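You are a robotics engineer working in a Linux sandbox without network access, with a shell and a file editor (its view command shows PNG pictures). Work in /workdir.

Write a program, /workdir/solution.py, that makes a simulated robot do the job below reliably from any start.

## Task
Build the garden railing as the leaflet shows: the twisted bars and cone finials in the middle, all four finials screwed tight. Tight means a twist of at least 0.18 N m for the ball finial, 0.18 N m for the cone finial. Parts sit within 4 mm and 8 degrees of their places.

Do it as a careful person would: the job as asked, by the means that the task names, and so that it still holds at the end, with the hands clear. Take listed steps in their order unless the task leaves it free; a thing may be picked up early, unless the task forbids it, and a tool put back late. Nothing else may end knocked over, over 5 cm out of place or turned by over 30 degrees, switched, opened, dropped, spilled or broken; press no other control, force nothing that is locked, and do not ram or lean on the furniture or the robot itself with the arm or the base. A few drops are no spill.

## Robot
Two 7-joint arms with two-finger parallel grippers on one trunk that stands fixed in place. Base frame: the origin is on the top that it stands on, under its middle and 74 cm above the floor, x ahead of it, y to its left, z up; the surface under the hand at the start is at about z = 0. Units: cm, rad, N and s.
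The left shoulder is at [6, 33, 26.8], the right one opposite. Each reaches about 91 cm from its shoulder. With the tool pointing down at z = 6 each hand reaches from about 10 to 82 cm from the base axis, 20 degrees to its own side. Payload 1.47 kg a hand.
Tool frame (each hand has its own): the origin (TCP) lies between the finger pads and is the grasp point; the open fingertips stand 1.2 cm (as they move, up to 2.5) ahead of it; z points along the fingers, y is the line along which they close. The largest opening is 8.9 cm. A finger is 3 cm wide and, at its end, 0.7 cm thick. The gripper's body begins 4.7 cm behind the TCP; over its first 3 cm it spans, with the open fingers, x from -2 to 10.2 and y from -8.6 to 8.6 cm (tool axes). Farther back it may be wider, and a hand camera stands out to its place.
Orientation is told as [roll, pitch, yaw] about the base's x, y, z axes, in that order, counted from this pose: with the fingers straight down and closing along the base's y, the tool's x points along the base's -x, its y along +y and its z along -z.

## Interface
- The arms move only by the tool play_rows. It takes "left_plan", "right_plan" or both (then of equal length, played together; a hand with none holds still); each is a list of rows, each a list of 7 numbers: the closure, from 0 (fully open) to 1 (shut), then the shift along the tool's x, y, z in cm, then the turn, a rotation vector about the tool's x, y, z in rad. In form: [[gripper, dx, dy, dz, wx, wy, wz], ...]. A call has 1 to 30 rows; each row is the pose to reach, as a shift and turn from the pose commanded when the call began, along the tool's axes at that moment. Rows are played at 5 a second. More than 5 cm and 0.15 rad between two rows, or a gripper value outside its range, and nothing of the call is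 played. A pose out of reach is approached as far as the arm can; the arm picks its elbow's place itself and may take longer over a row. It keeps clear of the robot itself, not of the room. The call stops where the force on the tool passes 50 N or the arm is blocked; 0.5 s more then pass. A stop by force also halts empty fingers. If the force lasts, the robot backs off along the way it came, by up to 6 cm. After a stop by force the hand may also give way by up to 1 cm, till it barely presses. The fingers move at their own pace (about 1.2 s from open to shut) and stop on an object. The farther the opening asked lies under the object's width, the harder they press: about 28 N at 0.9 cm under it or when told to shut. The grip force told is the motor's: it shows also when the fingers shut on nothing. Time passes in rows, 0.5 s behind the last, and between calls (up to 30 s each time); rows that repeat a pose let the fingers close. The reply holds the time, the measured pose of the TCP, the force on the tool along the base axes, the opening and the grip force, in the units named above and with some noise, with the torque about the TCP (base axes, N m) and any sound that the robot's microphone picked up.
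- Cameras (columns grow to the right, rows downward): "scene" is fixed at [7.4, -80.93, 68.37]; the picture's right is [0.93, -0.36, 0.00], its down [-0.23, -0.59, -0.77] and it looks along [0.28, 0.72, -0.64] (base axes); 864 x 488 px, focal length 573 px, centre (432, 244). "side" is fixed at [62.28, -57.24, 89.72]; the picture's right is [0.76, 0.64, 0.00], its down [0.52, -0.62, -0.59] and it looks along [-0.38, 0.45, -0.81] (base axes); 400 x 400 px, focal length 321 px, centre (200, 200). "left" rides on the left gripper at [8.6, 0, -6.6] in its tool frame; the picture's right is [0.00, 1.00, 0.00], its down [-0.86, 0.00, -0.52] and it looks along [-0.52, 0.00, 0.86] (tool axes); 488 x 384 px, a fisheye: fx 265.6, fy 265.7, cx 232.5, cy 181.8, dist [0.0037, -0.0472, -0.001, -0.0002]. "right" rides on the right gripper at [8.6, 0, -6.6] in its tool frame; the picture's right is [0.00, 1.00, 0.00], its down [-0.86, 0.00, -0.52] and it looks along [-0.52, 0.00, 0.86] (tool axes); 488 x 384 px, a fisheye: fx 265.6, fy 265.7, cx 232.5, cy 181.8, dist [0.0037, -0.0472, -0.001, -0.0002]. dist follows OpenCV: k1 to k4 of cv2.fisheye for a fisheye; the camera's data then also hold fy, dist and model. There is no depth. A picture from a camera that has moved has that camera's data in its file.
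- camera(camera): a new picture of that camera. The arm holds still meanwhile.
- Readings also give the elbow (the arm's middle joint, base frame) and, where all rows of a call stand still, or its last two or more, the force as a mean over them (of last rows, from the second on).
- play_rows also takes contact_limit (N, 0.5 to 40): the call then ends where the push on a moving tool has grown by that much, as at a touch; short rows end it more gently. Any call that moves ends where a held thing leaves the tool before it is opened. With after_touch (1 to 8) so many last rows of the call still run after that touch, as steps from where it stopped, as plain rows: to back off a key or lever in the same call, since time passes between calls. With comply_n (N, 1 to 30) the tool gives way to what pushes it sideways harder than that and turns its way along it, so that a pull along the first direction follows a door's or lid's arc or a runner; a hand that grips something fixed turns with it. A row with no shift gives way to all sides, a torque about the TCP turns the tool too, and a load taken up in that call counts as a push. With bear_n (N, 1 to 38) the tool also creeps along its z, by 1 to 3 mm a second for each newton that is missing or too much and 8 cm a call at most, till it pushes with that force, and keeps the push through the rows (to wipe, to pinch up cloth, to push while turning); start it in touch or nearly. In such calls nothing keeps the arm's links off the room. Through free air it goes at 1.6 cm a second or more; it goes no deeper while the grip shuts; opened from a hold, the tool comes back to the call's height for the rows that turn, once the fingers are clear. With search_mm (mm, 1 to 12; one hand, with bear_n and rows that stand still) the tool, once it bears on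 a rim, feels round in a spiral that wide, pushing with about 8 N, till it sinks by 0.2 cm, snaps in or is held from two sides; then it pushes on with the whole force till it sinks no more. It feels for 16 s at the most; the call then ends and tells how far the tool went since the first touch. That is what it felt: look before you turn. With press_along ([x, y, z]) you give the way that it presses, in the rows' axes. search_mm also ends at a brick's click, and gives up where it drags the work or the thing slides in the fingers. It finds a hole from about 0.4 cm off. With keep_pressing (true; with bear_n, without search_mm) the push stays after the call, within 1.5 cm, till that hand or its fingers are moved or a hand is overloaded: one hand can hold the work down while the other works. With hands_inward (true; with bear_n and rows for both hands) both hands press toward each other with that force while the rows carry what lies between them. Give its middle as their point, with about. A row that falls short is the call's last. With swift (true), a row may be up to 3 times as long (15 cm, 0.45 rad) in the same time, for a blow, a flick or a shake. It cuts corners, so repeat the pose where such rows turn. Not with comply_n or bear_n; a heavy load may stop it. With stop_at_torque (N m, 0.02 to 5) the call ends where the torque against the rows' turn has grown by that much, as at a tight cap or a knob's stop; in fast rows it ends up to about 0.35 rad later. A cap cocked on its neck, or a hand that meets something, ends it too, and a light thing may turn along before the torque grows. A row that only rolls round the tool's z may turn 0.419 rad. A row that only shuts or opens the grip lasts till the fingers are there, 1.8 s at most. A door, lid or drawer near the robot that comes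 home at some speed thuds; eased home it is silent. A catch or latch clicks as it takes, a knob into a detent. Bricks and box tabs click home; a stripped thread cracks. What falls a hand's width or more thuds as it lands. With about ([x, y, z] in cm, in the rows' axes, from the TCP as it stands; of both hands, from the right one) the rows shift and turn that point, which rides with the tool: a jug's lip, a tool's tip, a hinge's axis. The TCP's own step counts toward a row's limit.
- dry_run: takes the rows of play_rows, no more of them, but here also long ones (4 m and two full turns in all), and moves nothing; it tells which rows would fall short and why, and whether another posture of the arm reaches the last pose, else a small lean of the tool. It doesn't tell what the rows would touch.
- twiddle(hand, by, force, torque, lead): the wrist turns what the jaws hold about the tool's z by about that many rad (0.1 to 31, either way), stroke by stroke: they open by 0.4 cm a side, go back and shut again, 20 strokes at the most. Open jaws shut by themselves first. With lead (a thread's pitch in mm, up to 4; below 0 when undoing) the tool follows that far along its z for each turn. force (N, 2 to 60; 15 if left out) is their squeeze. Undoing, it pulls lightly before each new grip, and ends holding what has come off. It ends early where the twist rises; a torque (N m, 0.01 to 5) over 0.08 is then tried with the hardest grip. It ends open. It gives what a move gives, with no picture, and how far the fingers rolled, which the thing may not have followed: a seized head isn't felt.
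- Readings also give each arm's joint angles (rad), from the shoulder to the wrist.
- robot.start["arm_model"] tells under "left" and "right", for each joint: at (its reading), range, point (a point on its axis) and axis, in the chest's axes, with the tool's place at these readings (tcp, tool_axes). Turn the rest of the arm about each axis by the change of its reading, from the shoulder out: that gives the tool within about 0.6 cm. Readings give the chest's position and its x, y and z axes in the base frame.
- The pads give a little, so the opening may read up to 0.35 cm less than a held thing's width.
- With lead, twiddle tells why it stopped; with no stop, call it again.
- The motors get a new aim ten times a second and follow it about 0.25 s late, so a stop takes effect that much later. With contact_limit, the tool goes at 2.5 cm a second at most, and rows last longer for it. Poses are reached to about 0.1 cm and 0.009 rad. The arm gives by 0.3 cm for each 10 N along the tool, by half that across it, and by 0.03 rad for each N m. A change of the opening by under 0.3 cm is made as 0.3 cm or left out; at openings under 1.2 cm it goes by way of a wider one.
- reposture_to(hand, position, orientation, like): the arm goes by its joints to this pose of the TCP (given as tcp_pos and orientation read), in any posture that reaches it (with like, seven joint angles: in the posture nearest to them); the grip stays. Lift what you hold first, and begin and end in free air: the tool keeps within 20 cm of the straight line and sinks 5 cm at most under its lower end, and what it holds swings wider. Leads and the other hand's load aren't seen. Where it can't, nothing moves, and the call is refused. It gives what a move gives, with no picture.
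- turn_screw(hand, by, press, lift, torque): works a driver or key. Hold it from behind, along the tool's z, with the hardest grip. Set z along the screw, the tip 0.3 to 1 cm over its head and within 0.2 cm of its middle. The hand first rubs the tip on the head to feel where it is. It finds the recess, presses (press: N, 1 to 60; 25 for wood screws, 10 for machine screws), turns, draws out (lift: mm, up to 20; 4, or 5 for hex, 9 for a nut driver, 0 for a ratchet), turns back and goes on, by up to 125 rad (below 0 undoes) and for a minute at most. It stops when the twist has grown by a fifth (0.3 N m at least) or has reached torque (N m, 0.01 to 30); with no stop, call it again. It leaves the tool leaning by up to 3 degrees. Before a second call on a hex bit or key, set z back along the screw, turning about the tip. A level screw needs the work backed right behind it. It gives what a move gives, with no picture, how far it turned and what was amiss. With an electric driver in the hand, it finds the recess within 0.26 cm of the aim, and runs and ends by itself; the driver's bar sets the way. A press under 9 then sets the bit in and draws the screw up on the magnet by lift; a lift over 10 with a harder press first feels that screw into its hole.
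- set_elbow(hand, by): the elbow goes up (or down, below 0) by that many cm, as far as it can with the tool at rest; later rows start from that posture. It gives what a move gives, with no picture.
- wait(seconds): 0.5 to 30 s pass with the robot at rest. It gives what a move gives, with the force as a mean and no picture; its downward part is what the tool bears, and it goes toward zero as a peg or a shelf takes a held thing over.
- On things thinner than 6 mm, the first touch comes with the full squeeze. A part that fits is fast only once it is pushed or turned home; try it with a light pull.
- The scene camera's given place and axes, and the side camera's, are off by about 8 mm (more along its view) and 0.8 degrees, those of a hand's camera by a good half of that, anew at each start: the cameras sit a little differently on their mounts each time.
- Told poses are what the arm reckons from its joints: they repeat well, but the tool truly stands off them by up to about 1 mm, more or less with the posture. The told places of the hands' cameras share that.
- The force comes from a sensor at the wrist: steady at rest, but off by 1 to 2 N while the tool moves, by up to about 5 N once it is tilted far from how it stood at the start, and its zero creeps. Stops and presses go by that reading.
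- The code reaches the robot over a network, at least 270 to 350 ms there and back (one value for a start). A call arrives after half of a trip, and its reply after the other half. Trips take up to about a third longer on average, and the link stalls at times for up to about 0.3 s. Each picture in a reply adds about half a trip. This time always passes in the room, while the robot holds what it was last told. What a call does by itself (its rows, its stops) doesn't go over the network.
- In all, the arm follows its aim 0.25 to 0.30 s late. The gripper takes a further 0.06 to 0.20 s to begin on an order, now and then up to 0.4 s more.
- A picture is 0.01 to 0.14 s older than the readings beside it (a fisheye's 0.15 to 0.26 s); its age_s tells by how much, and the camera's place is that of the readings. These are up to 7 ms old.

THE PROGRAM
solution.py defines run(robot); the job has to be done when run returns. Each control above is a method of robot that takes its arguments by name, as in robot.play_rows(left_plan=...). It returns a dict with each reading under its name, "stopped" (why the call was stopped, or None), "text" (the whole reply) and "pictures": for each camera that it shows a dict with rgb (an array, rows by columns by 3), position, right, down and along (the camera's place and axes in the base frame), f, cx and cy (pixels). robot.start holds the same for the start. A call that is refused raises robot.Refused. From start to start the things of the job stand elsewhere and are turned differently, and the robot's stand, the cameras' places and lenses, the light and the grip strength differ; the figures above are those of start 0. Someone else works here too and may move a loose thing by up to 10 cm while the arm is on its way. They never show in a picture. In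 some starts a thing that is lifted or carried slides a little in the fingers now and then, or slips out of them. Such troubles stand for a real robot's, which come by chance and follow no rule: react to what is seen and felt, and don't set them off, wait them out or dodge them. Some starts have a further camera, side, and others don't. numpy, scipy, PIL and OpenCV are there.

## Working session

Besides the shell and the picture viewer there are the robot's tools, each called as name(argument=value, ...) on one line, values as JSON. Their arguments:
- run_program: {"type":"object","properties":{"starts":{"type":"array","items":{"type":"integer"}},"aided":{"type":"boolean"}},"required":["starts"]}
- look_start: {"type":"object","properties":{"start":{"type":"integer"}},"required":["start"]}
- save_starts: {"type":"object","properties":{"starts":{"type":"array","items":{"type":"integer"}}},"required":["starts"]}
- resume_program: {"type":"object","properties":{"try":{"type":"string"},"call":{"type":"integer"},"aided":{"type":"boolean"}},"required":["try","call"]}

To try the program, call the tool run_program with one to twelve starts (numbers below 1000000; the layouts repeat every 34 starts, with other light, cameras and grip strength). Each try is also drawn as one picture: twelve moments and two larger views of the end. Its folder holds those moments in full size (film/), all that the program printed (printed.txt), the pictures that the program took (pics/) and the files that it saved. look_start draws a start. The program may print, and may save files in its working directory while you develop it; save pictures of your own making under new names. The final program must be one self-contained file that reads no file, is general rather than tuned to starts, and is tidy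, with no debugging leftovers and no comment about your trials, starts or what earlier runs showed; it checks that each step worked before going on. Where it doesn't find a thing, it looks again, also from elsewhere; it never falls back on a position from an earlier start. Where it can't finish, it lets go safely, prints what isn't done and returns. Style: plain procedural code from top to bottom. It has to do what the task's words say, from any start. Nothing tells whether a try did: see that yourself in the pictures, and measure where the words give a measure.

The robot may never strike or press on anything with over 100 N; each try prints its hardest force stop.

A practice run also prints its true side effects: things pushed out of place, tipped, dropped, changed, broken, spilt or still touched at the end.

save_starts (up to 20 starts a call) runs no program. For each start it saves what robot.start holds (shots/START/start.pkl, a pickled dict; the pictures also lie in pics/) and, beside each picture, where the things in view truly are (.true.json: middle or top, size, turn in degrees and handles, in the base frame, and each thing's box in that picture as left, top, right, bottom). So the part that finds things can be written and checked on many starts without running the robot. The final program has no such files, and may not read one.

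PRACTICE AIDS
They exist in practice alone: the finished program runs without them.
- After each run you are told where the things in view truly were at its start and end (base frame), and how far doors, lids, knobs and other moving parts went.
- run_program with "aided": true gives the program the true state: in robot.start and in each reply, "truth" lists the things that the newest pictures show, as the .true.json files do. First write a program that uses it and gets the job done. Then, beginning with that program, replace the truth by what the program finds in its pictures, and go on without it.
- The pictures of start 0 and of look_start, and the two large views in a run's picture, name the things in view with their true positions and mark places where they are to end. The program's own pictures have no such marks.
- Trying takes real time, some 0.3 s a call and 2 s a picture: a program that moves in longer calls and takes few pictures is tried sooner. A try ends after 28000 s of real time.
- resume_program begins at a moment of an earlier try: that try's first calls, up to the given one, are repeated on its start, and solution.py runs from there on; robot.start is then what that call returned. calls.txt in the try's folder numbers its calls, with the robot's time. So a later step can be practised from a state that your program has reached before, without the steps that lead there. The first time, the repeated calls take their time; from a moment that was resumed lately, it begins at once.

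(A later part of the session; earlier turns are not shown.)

run_program(starts=[429,430,431,432,433,434,435,436,437,482])

```text
start 429: the program ran to its end; ended at 2769 s after 996 calls; force stops 0; side effects: none; picture: runs/029_start429/film.png
truly, at the start (base frame, cm): foot rail middle [30.9, -13.7, 2.3], turned -3.0 degrees; plain bar middle [42.7, 17.5, 10.3], turned -105.0 degrees; twisted bar middle [43.9, 22.3, 10.3], turned -105.0 degrees; copper knuckle middle [23.3, -36.8, 1.5], turned -48.0 degrees; twisted bar middle [41.4, 12.7, 10.3], turned -105.0 degrees; copper knuckle middle [27.9, -27.2, 1.5], turned -84.0 degrees; plain bar middle [40.1, 7.8, 10.3], turned -105.0 degrees; straight rail middle [33.5, -44.0, 1.6], turned -89.0 degrees; scrolled rail middle [39.9, -43.9, 2.8], turned -89.0 degrees; ball finial middle [21.4, 13.0, 1.2], turned 117.0 degrees; cone finial middle [18.6, 28.9, 2.8], turned -114.0 degrees; cone finial middle [14.4, -0.4, 1.2], turned -104.0 degrees; ball finial middle [24.7, 27.7, 2.0], turned -109.0 degrees; rail rest middle [36.7, -44.0, 0.6], turned -89.0 degrees; bar block middle [42.0, 15.1, 2.0], turned -105.0 degrees; railing leaflet middle [61.4, -10.9, 13.3], turned -91.0 degrees
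truly, at the end (base frame, cm): foot rail middle [30.9, -13.7, 2.3], turned -3.0 degrees; plain bar middle [42.9, -14.4, 10.7], turned 84.0 degrees; copper knuckle middle [27.0, -13.4, 17.0], turned 66.0 degrees; twisted bar middle [34.9, -13.9, 10.7], turned -95.0 degrees; copper knuckle middle [35.0, -13.9, 17.0], turned -21.0 degrees; twisted bar middle [26.9, -13.4, 10.7], turned 84.0 degrees; copper knuckle middle [42.9, -14.4, 17.0], turned 3.0 degrees; plain bar middle [19.0, -13.0, 10.7], turned 174.0 degrees; copper knuckle middle [19.0, -13.0, 17.0], turned -151.0 degrees; straight rail middle [30.9, -13.7, 15.1], turned 177.0 degrees; scrolled rail middle [31.0, -13.7, 20.1], turned -3.0 degrees; ball finial middle [42.9, -14.4, 21.3], turned -5.0 degrees; cone finial middle [34.9, -13.9, 22.0], turned -163.0 degrees; cone finial middle [26.9, -13.5, 22.0], turned -161.0 degrees; ball finial middle [19.0, -13.0, 21.3], turned 131.0 degrees
the part has left the fingers; looking again
the part has left the fingers; looking again
the ball finial is not where it was; looking again
The railing is built and all four finials are tight.

start 430: the program ran to its end; ended at 2468 s after 888 calls; force stops 0; side effects: none; picture: runs/029_start430/film.png
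truly, at the start (base frame, cm): foot rail middle [25.6, -18.3, 2.3], turned -95.0 degrees; plain bar middle [38.5, 20.4, 10.3], turned -79.0 degrees; copper knuckle middle [24.7, -38.9, 1.5], turned 10.0 degrees; twisted bar middle [37.6, 25.3, 10.3], turned -79.0 degrees; copper knuckle middle [2.7, -22.2, 1.5], turned 35.0 degrees; twisted bar middle [39.5, 15.4, 10.3], turned -79.0 degrees; copper knuckle middle [33.1, -47.8, 1.5], turned -95.0 degrees; plain bar middle [40.4, 10.5, 10.3], turned -79.0 degrees; copper knuckle middle [20.9, -52.7, 1.5], turned 57.0 degrees; straight rail middle [38.9, -42.1, 1.6], turned -92.0 degrees; scrolled rail middle [50.4, -30.8, 1.6], turned -89.0 degrees; ball finial middle [14.1, 8.3, 2.0], turned -78.0 degrees; cone finial middle [16.1, 22.8, 1.2], turned -68.0 degrees; cone finial middle [25.3, 5.0, 1.2], turned 142.0 degrees; ball finial middle [14.9, 16.1, 1.2], turned -52.0 degrees; railing leaflet middle [66.6, -20.9, 13.3], turned -90.0 degrees
truly, at the end (base frame, cm): foot rail middle [25.5, -18.3, 2.3], turned -95.0 degrees; plain bar middle [26.6, -6.4, 10.7], turned 172.0 degrees; copper knuckle middle [25.9, -14.3, 17.0], turned 156.0 degrees; twisted bar middle [25.2, -22.3, 10.7], turned 173.0 degrees; copper knuckle middle [26.6, -6.4, 17.0], turned -120.0 degrees; twisted bar middle [25.9, -14.3, 10.7], turned 173.0 degrees; copper knuckle middle [24.5, -30.3, 17.0], turned -40.0 degrees; plain bar middle [24.5, -30.3, 10.7], turned -7.0 degrees; copper knuckle middle [25.2, -22.3, 17.0], turned -128.0 degrees; straight rail middle [25.6, -18.3, 15.1], turned -95.0 degrees; scrolled rail middle [25.6, -18.3, 20.1], turned -95.0 degrees; ball finial middle [24.5, -30.3, 21.3], turned -54.0 degrees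; cone finial middle [25.9, -14.3, 22.0], turned 146.0 degrees; cone finial middle [25.2, -22.3, 22.0], turned -88.0 degrees; ball finial middle [26.6, -6.4, 21.3], turned 50.0 degrees
The railing is built and all four finials are tight.

start 431: the program ran to its end; ended at 2500 s after 920 calls; force stops 0; side effects: none; picture: runs/029_start431/film.png
truly, at the start (base frame, cm): foot rail middle [31.6, -17.4, 2.3], turned -5.0 degrees; plain bar middle [42.2, 12.1, 10.3], turned -118.0 degrees; copper knuckle middle [52.0, -32.1, 1.5], turned 38.0 degrees; twisted bar middle [44.6, 16.5, 10.3], turned -118.0 degrees; copper knuckle middle [30.8, -55.6, 1.5], turned -102.0 degrees; twisted bar middle [39.9, 7.7, 10.3], turned -118.0 degrees; copper knuckle middle [30.9, -32.6, 1.5], turned 47.0 degrees; plain bar middle [37.5, 3.3, 10.3], turned -118.0 degrees; copper knuckle middle [5.0, -44.0, 1.5], turned 62.0 degrees; straight rail middle [39.0, -42.8, 1.6], turned -97.0 degrees; scrolled rail middle [45.4, -43.6, 2.8], turned -97.0 degrees; ball finial middle [27.2, 8.2, 1.2], turned -35.0 degrees; cone finial middle [18.7, 26.9, 1.2], turned -98.0 degrees; cone finial middle [19.7, -0.7, 1.2], turned 43.0 degrees; ball finial middle [14.2, 10.7, 1.2], turned -109.0 degrees; bar block middle [41.1, 9.9, 2.0], turned -118.0 degrees
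truly, at the end (base frame, cm): foot rail middle [31.6, -17.4, 2.3], turned -5.0 degrees; plain bar middle [43.5, -18.4, 10.7], turned 82.0 degrees; copper knuckle middle [35.5, -17.7, 17.0], turned -116.0 degrees; twisted bar middle [35.5, -17.7, 10.7], turned -97.0 degrees; copper knuckle middle [43.5, -18.5, 17.0], turned 12.0 degrees; twisted bar middle [27.6, -17.0, 10.7], turned -97.0 degrees; copper knuckle middle [27.6, -17.0, 17.0], turned 71.0 degrees; plain bar middle [19.6, -16.3, 10.7], turned -8.0 degrees; copper knuckle middle [19.7, -16.3, 17.0], turned -154.0 degrees; straight rail middle [31.5, -17.3, 15.1], turned -5.0 degrees; scrolled rail middle [31.5, -17.3, 20.1], turned -5.0 degrees; ball finial middle [43.5, -18.4, 21.3], turned -36.0 degrees; cone finial middle [27.6, -17.0, 22.0], turned 120.0 degrees; cone finial middle [35.5, -17.7, 22.0], turned 125.0 degrees; ball finial middle [19.6, -16.3, 21.3], turned -34.0 degrees
The railing is built and all four finials are tight.

start 432: the program ran to its end; ended at 2539 s after 931 calls; force stops 0; side effects: none; picture: runs/029_start432/film.png
truly, at the start (base frame, cm): foot rail middle [30.0, -10.0, 2.3], turned 178.0 degrees; plain bar middle [35.4, 13.3, 10.3], turned -73.0 degrees; copper knuckle middle [25.8, -65.1, 1.5], turned -156.0 degrees; twisted bar middle [33.9, 18.1, 10.3], turned -73.0 degrees; copper knuckle middle [18.0, -27.1, 1.5], turned -108.0 degrees; twisted bar middle [36.8, 8.5, 10.3], turned -73.0 degrees; copper knuckle middle [25.0, -21.5, 1.5], turned -113.0 degrees; plain bar middle [38.3, 3.7, 10.3], turned -73.0 degrees; copper knuckle middle [12.3, -52.2, 1.5], turned -14.0 degrees; straight rail middle [36.9, -46.6, 1.6],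 turned -95.0 degrees; scrolled rail middle [43.3, -47.1, 2.8], turned -95.0 degrees; ball finial middle [15.9, 1.7, 1.2], turned 151.0 degrees; cone finial middle [7.2, 13.3, 1.2], turned 144.0 degrees; cone finial middle [13.5, 7.9, 2.8], turned -105.0 degrees; ball finial middle [16.1, 16.9, 2.0], turned -64.0 degrees; bar block middle [36.1, 10.9, 2.0], turned -73.0 degrees
truly, at the end (base frame, cm): foot rail middle [30.0, -10.0, 2.3], turned 178.0 degrees; plain bar middle [42.0, -10.3, 10.7], turned 86.0 degrees; copper knuckle middle [41.9, -10.3, 17.0], turned -133.0 degrees; twisted bar middle [34.0, -10.1, 10.7], turned -94.0 degrees; copper knuckle middle [18.0, -9.6, 17.0], turned 164.0 degrees; twisted bar middle [26.0, -9.9, 10.7], turned -94.0 degrees; copper knuckle middle [34.0, -10.1, 17.0], turned 96.0 degrees; plain bar middle [18.0, -9.6, 10.7], turned -94.0 degrees; copper knuckle middle [26.0, -9.9, 17.0], turned 44.0 degrees; straight rail middle [29.9, -9.9, 15.1], turned -2.0 degrees; scrolled rail middle [30.0, -10.0, 20.1], turned -1.0 degrees; ball finial middle [42.0, -10.3, 21.3], turned 0.0 degrees; cone finial middle [26.0, -9.9, 22.0], turned 66.0 degrees; cone finial middle [34.0, -10.1, 22.0], turned 174.0 degrees; ball finial middle [18.0, -9.6, 21.3], turned 62.0 degrees
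the knuckle has left the fingers; looking again
The railing is built and all four finials are tight.

start 433: the program ran to its end; ended at 2180 s after 792 calls; force stops 0; side effects: none; picture: runs/029_start433/film.png
truly, at the start (base frame, cm): foot rail middle [26.6, 24.1, 2.3], turned -87.0 degrees; plain bar middle [47.2, 49.9, 10.3], turned -76.0 degrees; copper knuckle middle [4.0, 7.8, 1.5], turned -122.0 degrees; twisted bar middle [46.0, 54.8, 10.3], turned -76.0 degrees; copper knuckle middle [23.3, -16.7, 1.5], turned -135.0 degrees; twisted bar middle [48.4, 45.1, 10.3], turned -76.0 degrees; copper knuckle middle [31.8, -16.2, 1.5], turned 96.0 degrees; plain bar middle [49.6, 40.2, 10.3], turned -76.0 degrees; copper knuckle middle [13.3, 2.0, 1.5], turned -26.0 degrees; straight rail middle [39.8, 5.6, 1.6], turned -90.0 degrees; scrolled rail middle [50.4, 11.6, 2.0], turned -77.0 degrees; ball finial middle [11.9, 48.9, 2.0], turned -94.0 degrees; cone finial middle [32.7, 53.7, 2.8], turned -73.0 degrees; cone finial middle [27.5, 49.1, 2.8], turned -73.0 degrees; ball finial middle [22.6, 49.0, 2.0], turned -93.0 degrees; bar block middle [47.8, 47.5, 2.0], turned -76.0 degrees
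truly, at the end (base frame, cm): foot rail middle [26.6, 24.1, 2.3], turned -87.0 degrees; plain bar middle [27.2, 12.1, 10.7], turned -179.0 degrees; copper knuckle middle [25.9, 36.1, 17.0], turned -60.0 degrees; twisted bar middle [26.8, 20.1, 10.7], turned 1.0 degrees; copper knuckle middle [26.8, 20.1, 17.0], turned 108.0 degrees; twisted bar middle [26.4, 28.1, 10.7], turned -179.0 degrees; copper knuckle middle [27.3, 12.1, 17.0], turned -140.0 degrees; plain bar middle [26.0, 36.1, 10.7], turned -179.0 degrees; copper knuckle middle [26.4, 28.1, 17.0], turned -173.0 degrees; straight rail middle [26.6, 24.1, 15.1], turned -87.0 degrees; scrolled rail middle [26.7, 24.1, 20.1], turned 93.0 degrees; ball finial middle [26.0, 36.1, 21.3], turned 27.0 degrees; cone finial middle [26.8, 20.1, 22.0], turned -128.0 degrees; cone finial middle [26.4, 28.1, 22.0], turned 48.0 degrees; ball finial middle [27.3, 12.1, 21.3], turned -3.0 degrees
The railing is built and all four finials are tight.

start 434: the program ran to its end; ended at 2703 s after 965 calls; force stops 0; side effects: none; picture: runs/029_start434/film.png
truly, at the start (base frame, cm): foot rail middle [28.2, -6.4, 2.3], turned 172.0 degrees; plain bar middle [37.4, 23.1, 10.3], turned -87.0 degrees; copper knuckle middle [15.7, -43.5, 1.5], turned -138.0 degrees; twisted bar middle [37.1, 28.1, 10.3], turned -87.0 degrees; copper knuckle middle [36.4, -61.6, 1.5], turned 161.0 degrees; twisted bar middle [37.6, 18.1, 10.3], turned -87.0 degrees; copper knuckle middle [28.7, -28.1, 1.5], turned 105.0 degrees; plain bar middle [37.9, 13.1, 10.3], turned -87.0 degrees; copper knuckle middle [26.7, -40.6, 1.5], turned -116.0 degrees; straight rail middle [42.1, -38.6, 1.6], turned -78.0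 degrees; scrolled rail middle [48.4, -37.2, 2.8], turned -78.0 degrees; ball finial middle [29.6, 8.9, 2.0], turned -90.0 degrees; cone finial middle [19.0, 32.1, 2.8], turned -102.0 degrees; cone finial middle [22.9, 6.9, 1.2], turned 7.0 degrees; ball finial middle [27.7, 24.0, 1.2], turned 134.0 degrees; bar block middle [37.5, 20.6, 2.0], turned -87.0 degrees
truly, at the end (base frame, cm): foot rail middle [28.2, -6.4, 2.3], turned 172.0 degrees; plain bar middle [40.0, -8.1, 10.7], turned 80.0 degrees; copper knuckle middle [16.3, -4.7, 17.0], turned -83.0 degrees; twisted bar middle [32.1, -7.0, 10.7], turned -100.0 degrees; copper knuckle middle [40.1, -8.1, 17.0], turned 124.0 degrees; twisted bar middle [24.2, -5.8, 10.7], turned -100.0 degrees; copper knuckle middle [32.2, -6.9, 17.0], turned -53.0 degrees; plain bar middle [16.3, -4.7, 10.7], turned 79.0 degrees; copper knuckle middle [24.2, -5.8, 17.0], turned 90.0 degrees; straight rail middle [28.2, -6.4, 15.1], turned -8.0 degrees; scrolled rail middle [28.2, -6.3, 20.1], turned 172.0 degrees; ball finial middle [40.0, -8.1, 21.3], turned -69.0 degrees; cone finial middle [32.1, -7.0, 22.0], turned -158.0 degrees; cone finial middle [24.2, -5.8, 22.0], turned 56.0 degrees; ball finial middle [16.3, -4.7, 21.3], turned -46.0 degrees
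the part has left the fingers; looking again
the knuckle has left the fingers; looking again
The railing is built and all four finials are tight.

start 435: the program ran to its end; ended at 2410 s after 835 calls; force stops 0; side effects: none; picture: runs/029_start435/film.png
truly, at the start (base frame, cm): foot rail middle [19.6, -12.2, 2.3], turned -92.0 degrees; plain bar middle [44.8, 22.3, 10.3], turned -85.0 degrees; copper knuckle middle [25.8, -48.8, 1.5], turned -19.0 degrees; twisted bar middle [44.4, 27.2, 10.3], turned -85.0 degrees; copper knuckle middle [20.0, -61.5, 1.5], turned 128.0 degrees; twisted bar middle [45.3, 17.3, 10.3], turned -85.0 degrees; copper knuckle middle [20.3, -43.0, 1.5], turned -81.0 degrees; plain bar middle [45.7, 12.3, 10.3], turned -85.0 degrees; copper knuckle middle [47.6, -39.4, 1.5], turned 82.0 degrees; straight rail middle [37.1, -23.7, 1.6], turned -108.0 degrees; scrolled rail middle [47.0, -12.2, 2.4], turned 79.0 degrees; ball finial middle [13.6, 10.6, 2.0], turned -121.0 degrees; cone finial middle [27.6, 34.4, 2.8], turned -64.0 degrees; cone finial middle [29.1, 13.8, 1.2], turned -27.0 degrees; ball finial middle [31.8, 22.5, 2.0], turned -65.0 degrees; rail rest middle [40.1, -24.7, 0.6], turned -108.0 degrees
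truly, at the end (base frame, cm): foot rail middle [19.5, -12.2, 2.3], turned -92.0 degrees; plain bar middle [20.0, -0.3, 10.7], turned -95.0 degrees; copper knuckle middle [19.7, -8.2, 17.0], turned 41.0 degrees; twisted bar middle [19.7, -8.2, 10.7], turned -5.0 degrees; copper knuckle middle [19.3, -16.2, 17.0], turned 157.0 degrees; twisted bar middle [19.4, -16.2, 10.7], turned 176.0 degrees; copper knuckle middle [20.0, -0.2, 17.0], turned 37.0 degrees; plain bar middle [19.1, -24.2, 10.7], turned 85.0 degrees; copper knuckle middle [19.1, -24.2, 17.0], turned 139.0 degrees; straight rail middle [19.6, -12.2, 15.1], turned -92.0 degrees; scrolled rail middle [19.6, -12.2, 20.1], turned 88.0 degrees; ball finial middle [20.0, -0.3, 21.3], turned 58.0 degrees; cone finial middle [19.4, -16.2, 22.0], turned 2.0 degrees; cone finial middle [19.7, -8.2, 22.0], turned 124.0 degrees; ball finial middle [19.1, -24.2, 21.3], turned 77.0 degrees
the knuckle is not where it was; looking again
The railing is built and all four finials are tight.

start 436: the program ran to its end; ended at 2582 s after 896 calls; force stops 0; side effects: none; picture: runs/029_start436/film.png
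truly, at the start (base frame, cm): foot rail middle [34.8, 2.6, 2.3], turned 175.0 degrees; plain bar middle [42.0, 34.5, 10.3], turned -60.0 degrees; copper knuckle middle [10.5, 0.4, 1.5], turned -85.0 degrees; twisted bar middle [39.5, 38.8, 10.3], turned -60.0 degrees; copper knuckle middle [17.9, -39.0, 1.5], turned -37.0 degrees; twisted bar middle [44.6, 30.2, 10.3], turned -60.0 degrees; copper knuckle middle [22.5, -33.5, 1.5], turned 39.0 degrees; plain bar middle [47.1, 25.9, 10.3], turned -60.0 degrees; copper knuckle middle [27.3, -18.8, 1.5], turned -134.0 degrees; straight rail middle [36.1, -27.9, 1.6], turned -92.0 degrees; scrolled rail middle [45.1, -28.9, 2.4], turned -107.0 degrees; ball finial middle [14.3, 25.0, 2.0], turned -61.0 degrees; cone finial middle [28.4, 34.5, 1.2], turned -19.0 degrees; cone finial middle [20.4, 21.6, 1.2], turned -127.0 degrees; ball finial middle [26.4, 41.4, 2.0], turned -128.0 degrees; bar block middle [43.3, 32.4, 2.0], turned -60.0 degrees
truly, at the end (base frame, cm): foot rail middle [34.8, 2.6, 2.3], turned 175.0 degrees; plain bar middle [22.8, 3.7, 10.7], turned -97.0 degrees; copper knuckle middle [38.7, 2.3, 17.0], turned 120.0 degrees; twisted bar middle [38.7, 2.3, 10.7], turned -97.0 degrees; copper knuckle middle [22.8, 3.7, 17.0], turned 46.0 degrees; twisted bar middle [30.8, 3.0, 10.7], turned -97.0 degrees; copper knuckle middle [30.8, 3.0, 17.0], turned 4.0 degrees; plain bar middle [46.7, 1.6, 10.7], turned -98.0 degrees; copper knuckle middle [46.7, 1.6, 17.0], turned 40.0 degrees; straight rail middle [34.7, 2.6, 15.1], turned -5.0 degrees; scrolled rail middle [34.8, 2.6, 20.1], turned 175.0 degrees; ball finial middle [22.8, 3.7, 21.3], turned 55.0 degrees; cone finial middle [38.7, 2.3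, 22.0], turned 126.0 degrees; cone finial middle [30.8, 3.0, 22.0], turned 122.0 degrees; ball finial middle [46.7, 1.6, 21.3], turned 76.0 degrees
The railing is built and all four finials are tight.

start 437: the program ran to its end; ended at 2285 s after 845 calls; force stops 0; side effects: none; picture: runs/029_start437/film.png
truly, at the start (base frame, cm): foot rail middle [28.5, -17.0, 2.3], turned -90.0 degrees; plain bar middle [34.8, 19.4, 10.3], turned -93.0 degrees; copper knuckle middle [45.5, -21.0, 1.5], turned 65.0 degrees; twisted bar middle [35.0, 24.4, 10.3], turned -93.0 degrees; copper knuckle middle [23.3, -57.2, 1.5], turned -122.0 degrees; twisted bar middle [34.5, 14.4, 10.3], turned -93.0 degrees; copper knuckle middle [15.5, -9.5, 1.5], turned 151.0 degrees; plain bar middle [34.2, 9.4, 10.3], turned -93.0 degrees; copper knuckle middle [26.7, -66.9, 1.5], turned -103.0 degrees; straight rail middle [42.1, -39.5, 1.6], turned -95.0 degrees; scrolled rail middle [48.5, -42.0, 2.8], turned 91.0 degrees; ball finial middle [11.0, 2.3, 2.0], turned -75.0 degrees; cone finial middle [12.6, 24.8, 2.8], turned -91.0 degrees; cone finial middle [23.4, 3.0, 1.2], turned 116.0 degrees; ball finial middle [26.0, 11.9, 2.0], turned -88.0 degrees; rail rest middle [45.2, -39.7, 0.6], turned -95.0 degrees
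truly, at the end (base frame, cm): foot rail middle [28.5, -17.0, 2.3], turned -90.0 degrees; plain bar middle [28.5, -29.0, 10.7], turned 178.0 degrees; copper knuckle middle [28.5, -21.1, 17.0], turned 34.0 degrees; twisted bar middle [28.5, -21.0, 10.7], turned 178.0 degrees; copper knuckle middle [28.4, -13.0, 17.0], turned -123.0 degrees; twisted bar middle [28.5, -13.0, 10.7], turned -2.0 degrees; copper knuckle middle [28.5, -5.1, 17.0], turned -119.0 degrees; plain bar middle [28.5, -5.0, 10.7], turned -3.0 degrees; copper knuckle middle [28.5, -29.0, 17.0], turned -13.0 degrees; straight rail middle [28.5, -16.9, 15.1], turned -90.0 degrees; scrolled rail middle [28.5, -17.0, 20.1], turned 90.0 degrees; ball finial middle [28.5, -5.0, 21.3], turned -86.0 degrees; cone finial middle [28.5, -21.0, 22.0], turned 160.0 degrees; cone finial middle [28.5, -13.0, 22.0], turned 5.0 degrees; ball finial middle [28.5, -29.0, 21.3], turned 32.0 degrees
The railing is built and all four finials are tight.

start 482: the program ran to its end; ended at 2699 s after 1010 calls; force stops 0; side effects: none; picture: runs/029_start482/film.png
truly, at the start (base frame, cm): foot rail middle [28.5, -17.0, 2.3], turned -90.0 degrees; plain bar middle [42.0, 3.5, 10.3], turned -81.0 degrees; copper knuckle middle [14.2, -15.6, 1.5], turned 166.0 degrees; twisted bar middle [41.3, 8.4, 10.3], turned -81.0 degrees; copper knuckle middle [15.9, -51.8, 1.5], turned -156.0 degrees; twisted bar middle [42.8, -1.5, 10.3], turned -81.0 degrees; copper knuckle middle [33.8, -38.3, 1.5], turned -55.0 degrees; plain bar middle [43.6, -6.4, 10.3], turned -81.0 degrees; copper knuckle middle [16.5, -38.8, 1.5], turned 83.0 degrees; straight rail middle [39.5, -42.1, 1.6], turned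 -86.0 degrees; scrolled rail middle [48.3, -31.2, 2.0], turned 97.0 degrees; ball finial middle [28.4, 11.2, 2.0], turned -79.0 degrees; cone finial middle [13.2, 23.4, 1.2], turned -26.0 degrees; cone finial middle [14.0, 0.6, 1.2], turned -5.0 degrees; ball finial middle [25.4, 5.6, 1.2], turned 148.0 degrees; bar block middle [42.4, 1.0, 2.0], turned -81.0 degrees
truly, at the end (base frame, cm): foot rail middle [28.5, -17.0, 2.3], turned -90.0 degrees; plain bar middle [28.5, -5.0, 10.7], turned 177.0 degrees; twisted bar middle [28.5, -21.0, 10.7], turned -2.0 degrees; copper knuckle middle [28.6, -21.0, 17.0], turned -7.0 degrees; twisted bar middle [28.5, -13.0, 10.7], turned 178.0 degrees; copper knuckle middle [28.6, -29.0, 17.0], turned -25.0 degrees; plain bar middle [28.5, -29.0, 10.7], turned -2.0 degrees; copper knuckle middle [28.5, -5.0, 17.0], turned -157.0 degrees; straight rail middle [28.5, -17.0, 15.1], turned 90.0 degrees; scrolled rail middle [28.6, -17.0, 20.1], turned 90.0 degrees; ball finial middle [28.5, -29.0, 21.3], turned 158.0 degrees; cone finial middle [28.5, -13.0, 22.0], turned -83.0 degrees; cone finial middle [28.5, -21.0, 22.0], turned 99.0 degrees; ball finial middle [28.5, -5.0, 21.3], turned 150.0 degrees
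the scrolled rail cannot be gripped as planned; looking again
the scrolled rail cannot be gripped as planned; looking again
The railing is built and all four finials are tight.
```

View /workdir/runs/029_start482/film.png

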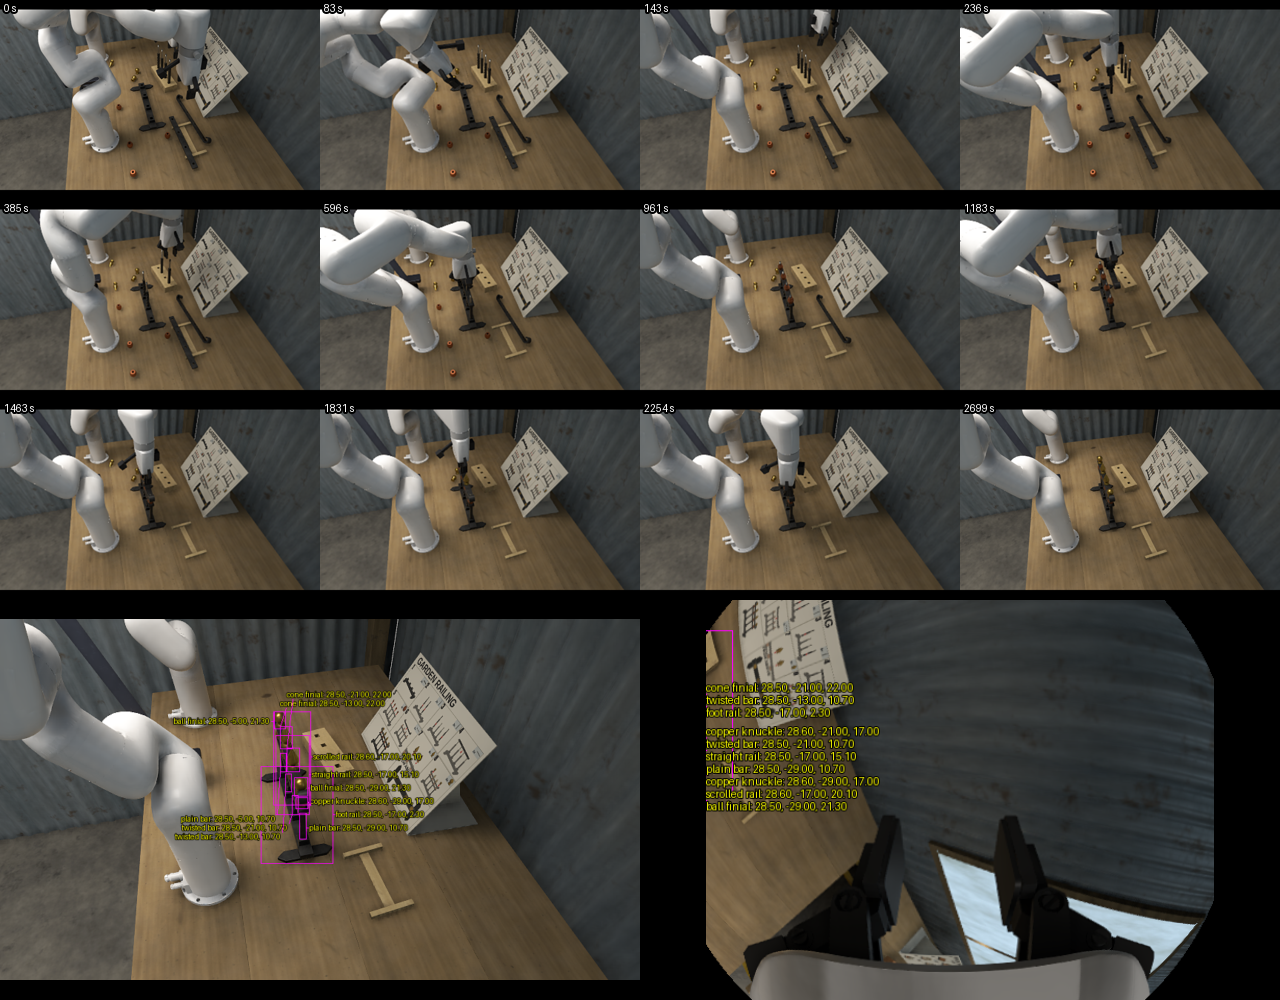

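```bash
cd /workdir; cmp solution.py dev_029/solution_final.py && cmp solution.py runs/029_start482/solution.py && echo same; cat > tmp/v4.py <<'E'
import glob,cv2,numpy as np
ims=[]
for d in sorted(glob.glob('/workdir/runs/029_start*')):
    F=sorted(glob.glob(d+'/pics/*.png'),key=lambda f:int(f.split('/')[-1].split('_')[0]))
    im=cv2.imread(F[-1]); im=np.uint8(255*(im/255.)**.75); cv2.putText(im,d[-3:],(5,20),0,.7,(0,0,255),2); ims.append(im)
while len(ims)%4: ims.append(ims[0]*0)
cv2.imwrite('/workdir/tmp/b.png',np.vstack([np.hstack(ims[k:k+4]) for k in range(0,len(ims),4)]))
E
python3 tmp/v4.py; grep -c "" runs/029_start*/printed.txt
```

```text
same
runs/029_start429/printed.txt:4
runs/029_start430/printed.txt:1
runs/029_start431/printed.txt:1
runs/029_start432/printed.txt:2
runs/029_start433/printed.txt:1
runs/029_start434/printed.txt:3
runs/029_start435/printed.txt:2
runs/029_start436/printed.txt:1
runs/029_start437/printed.txt:1
runs/029_start482/printed.txt:3
```

View /workdir/tmp/b.png

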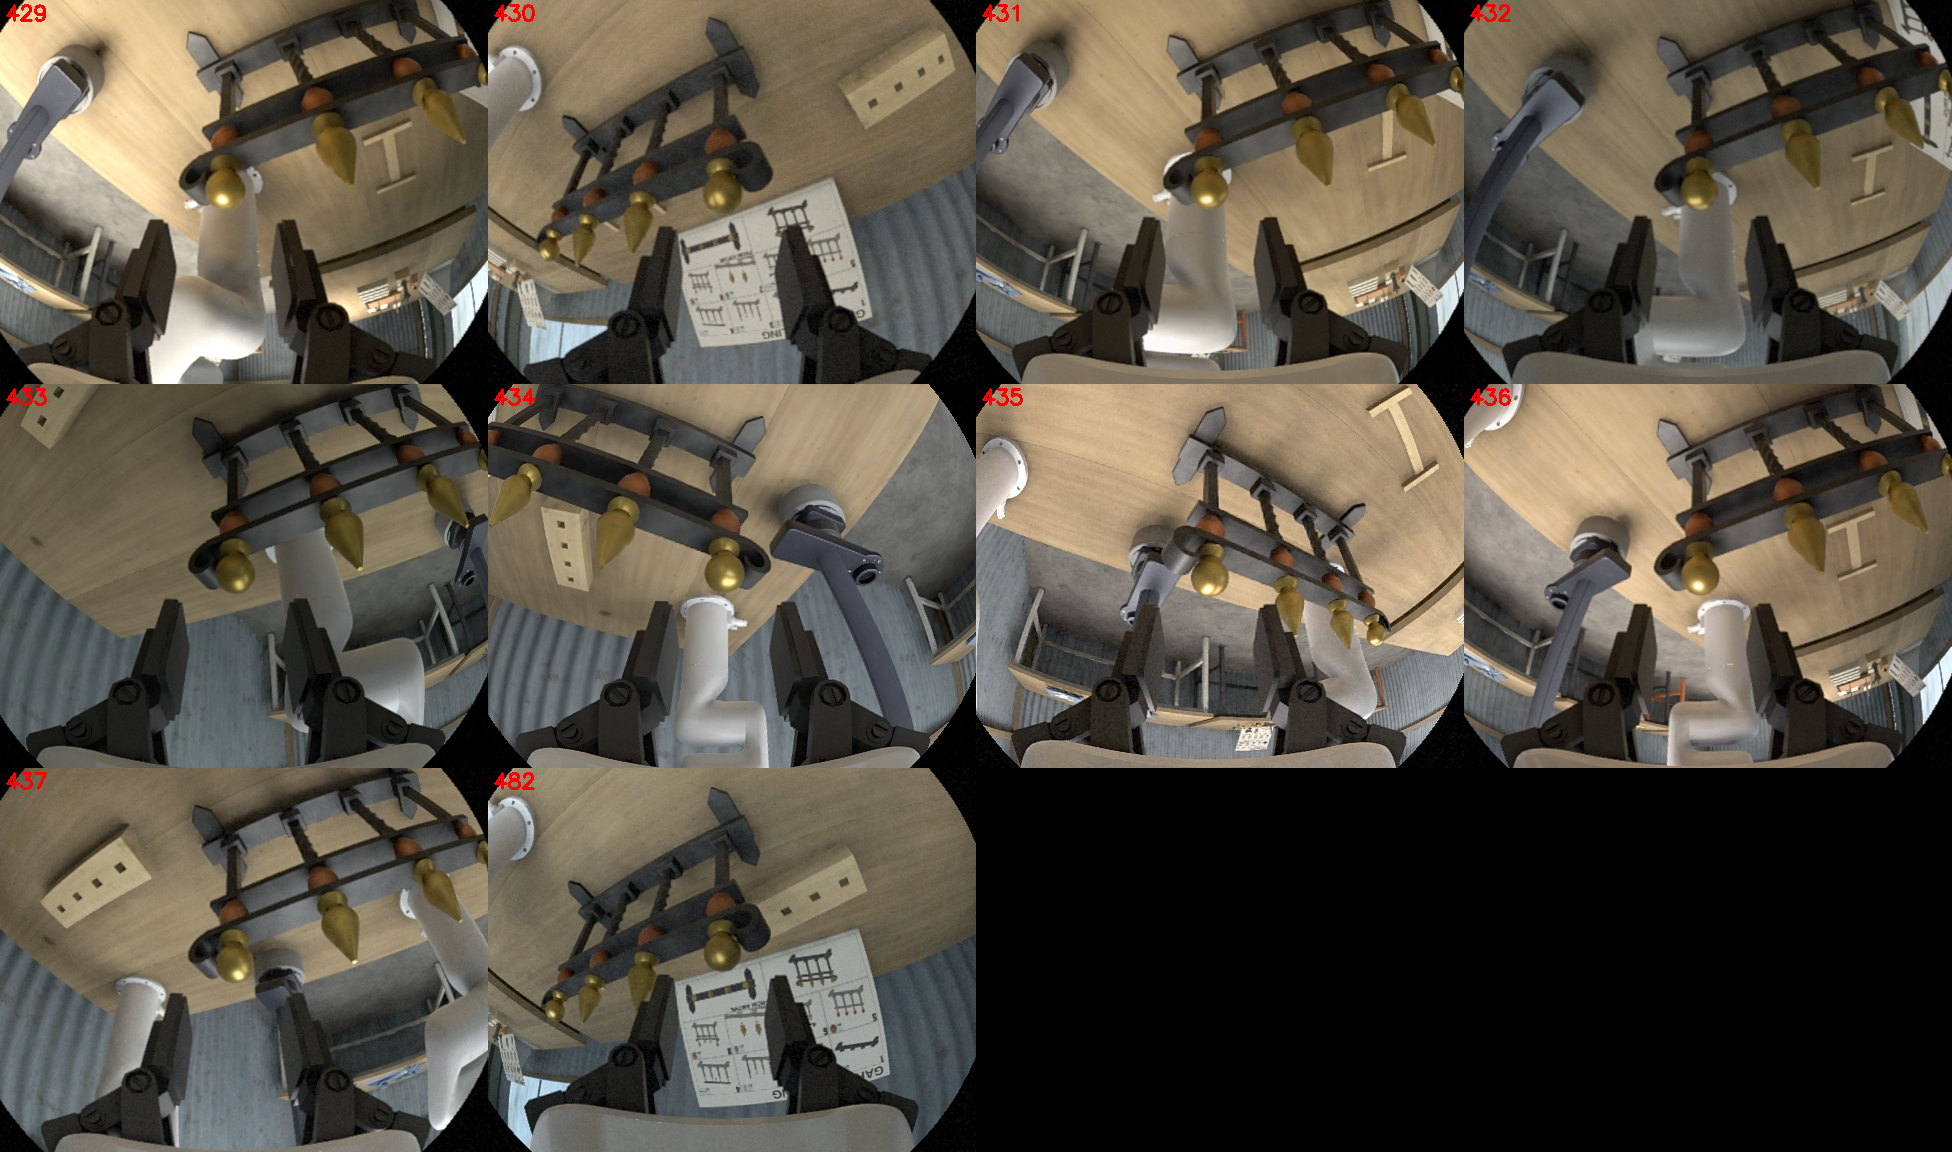

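```bash
cd /workdir; grep -n -i -E "trial|earlier run|previous run|start [0-9]|debug|todo:|fixme|truth|pickle|open\(|np\.load|imread|imwrite|sleep" solution.py; grep -n "^import\|^from" solution.py; grep -n "print(" solution.py; cat runs/029_start*/printed.txt | sort | uniq -c
```

```text
467:        if not todo:
2627:        while todo:
7:from itertools import permutations, product
9:import cv2
10:import numpy as np
11:from scipy.ndimage import map_coordinates
12:from scipy.spatial.transform import Rotation
2126:            print(f"{trouble}; trying another way to put it down")
2557:        print(f"The {NAMES[kind]} does not show in its seat; looking for it on the table.")
2601:            print(f"{trouble}; looking again")
2613:            print(f"{trouble}; looking again")
2630:        print("The railing is built and all four finials are tight.")
2633:        print(f"Stopped: {trouble}. Not done: {', '.join(NAMES[kind] for kind, _ in todo)}.")
     10 The railing is built and all four finials are tight.
      1 the ball finial is not where it was; looking again
      2 the knuckle has left the fingers; looking again
      1 the knuckle is not where it was; looking again
      3 the part has left the fingers; looking again
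      2 the scrolled rail cannot be gripped as planned; looking again
```

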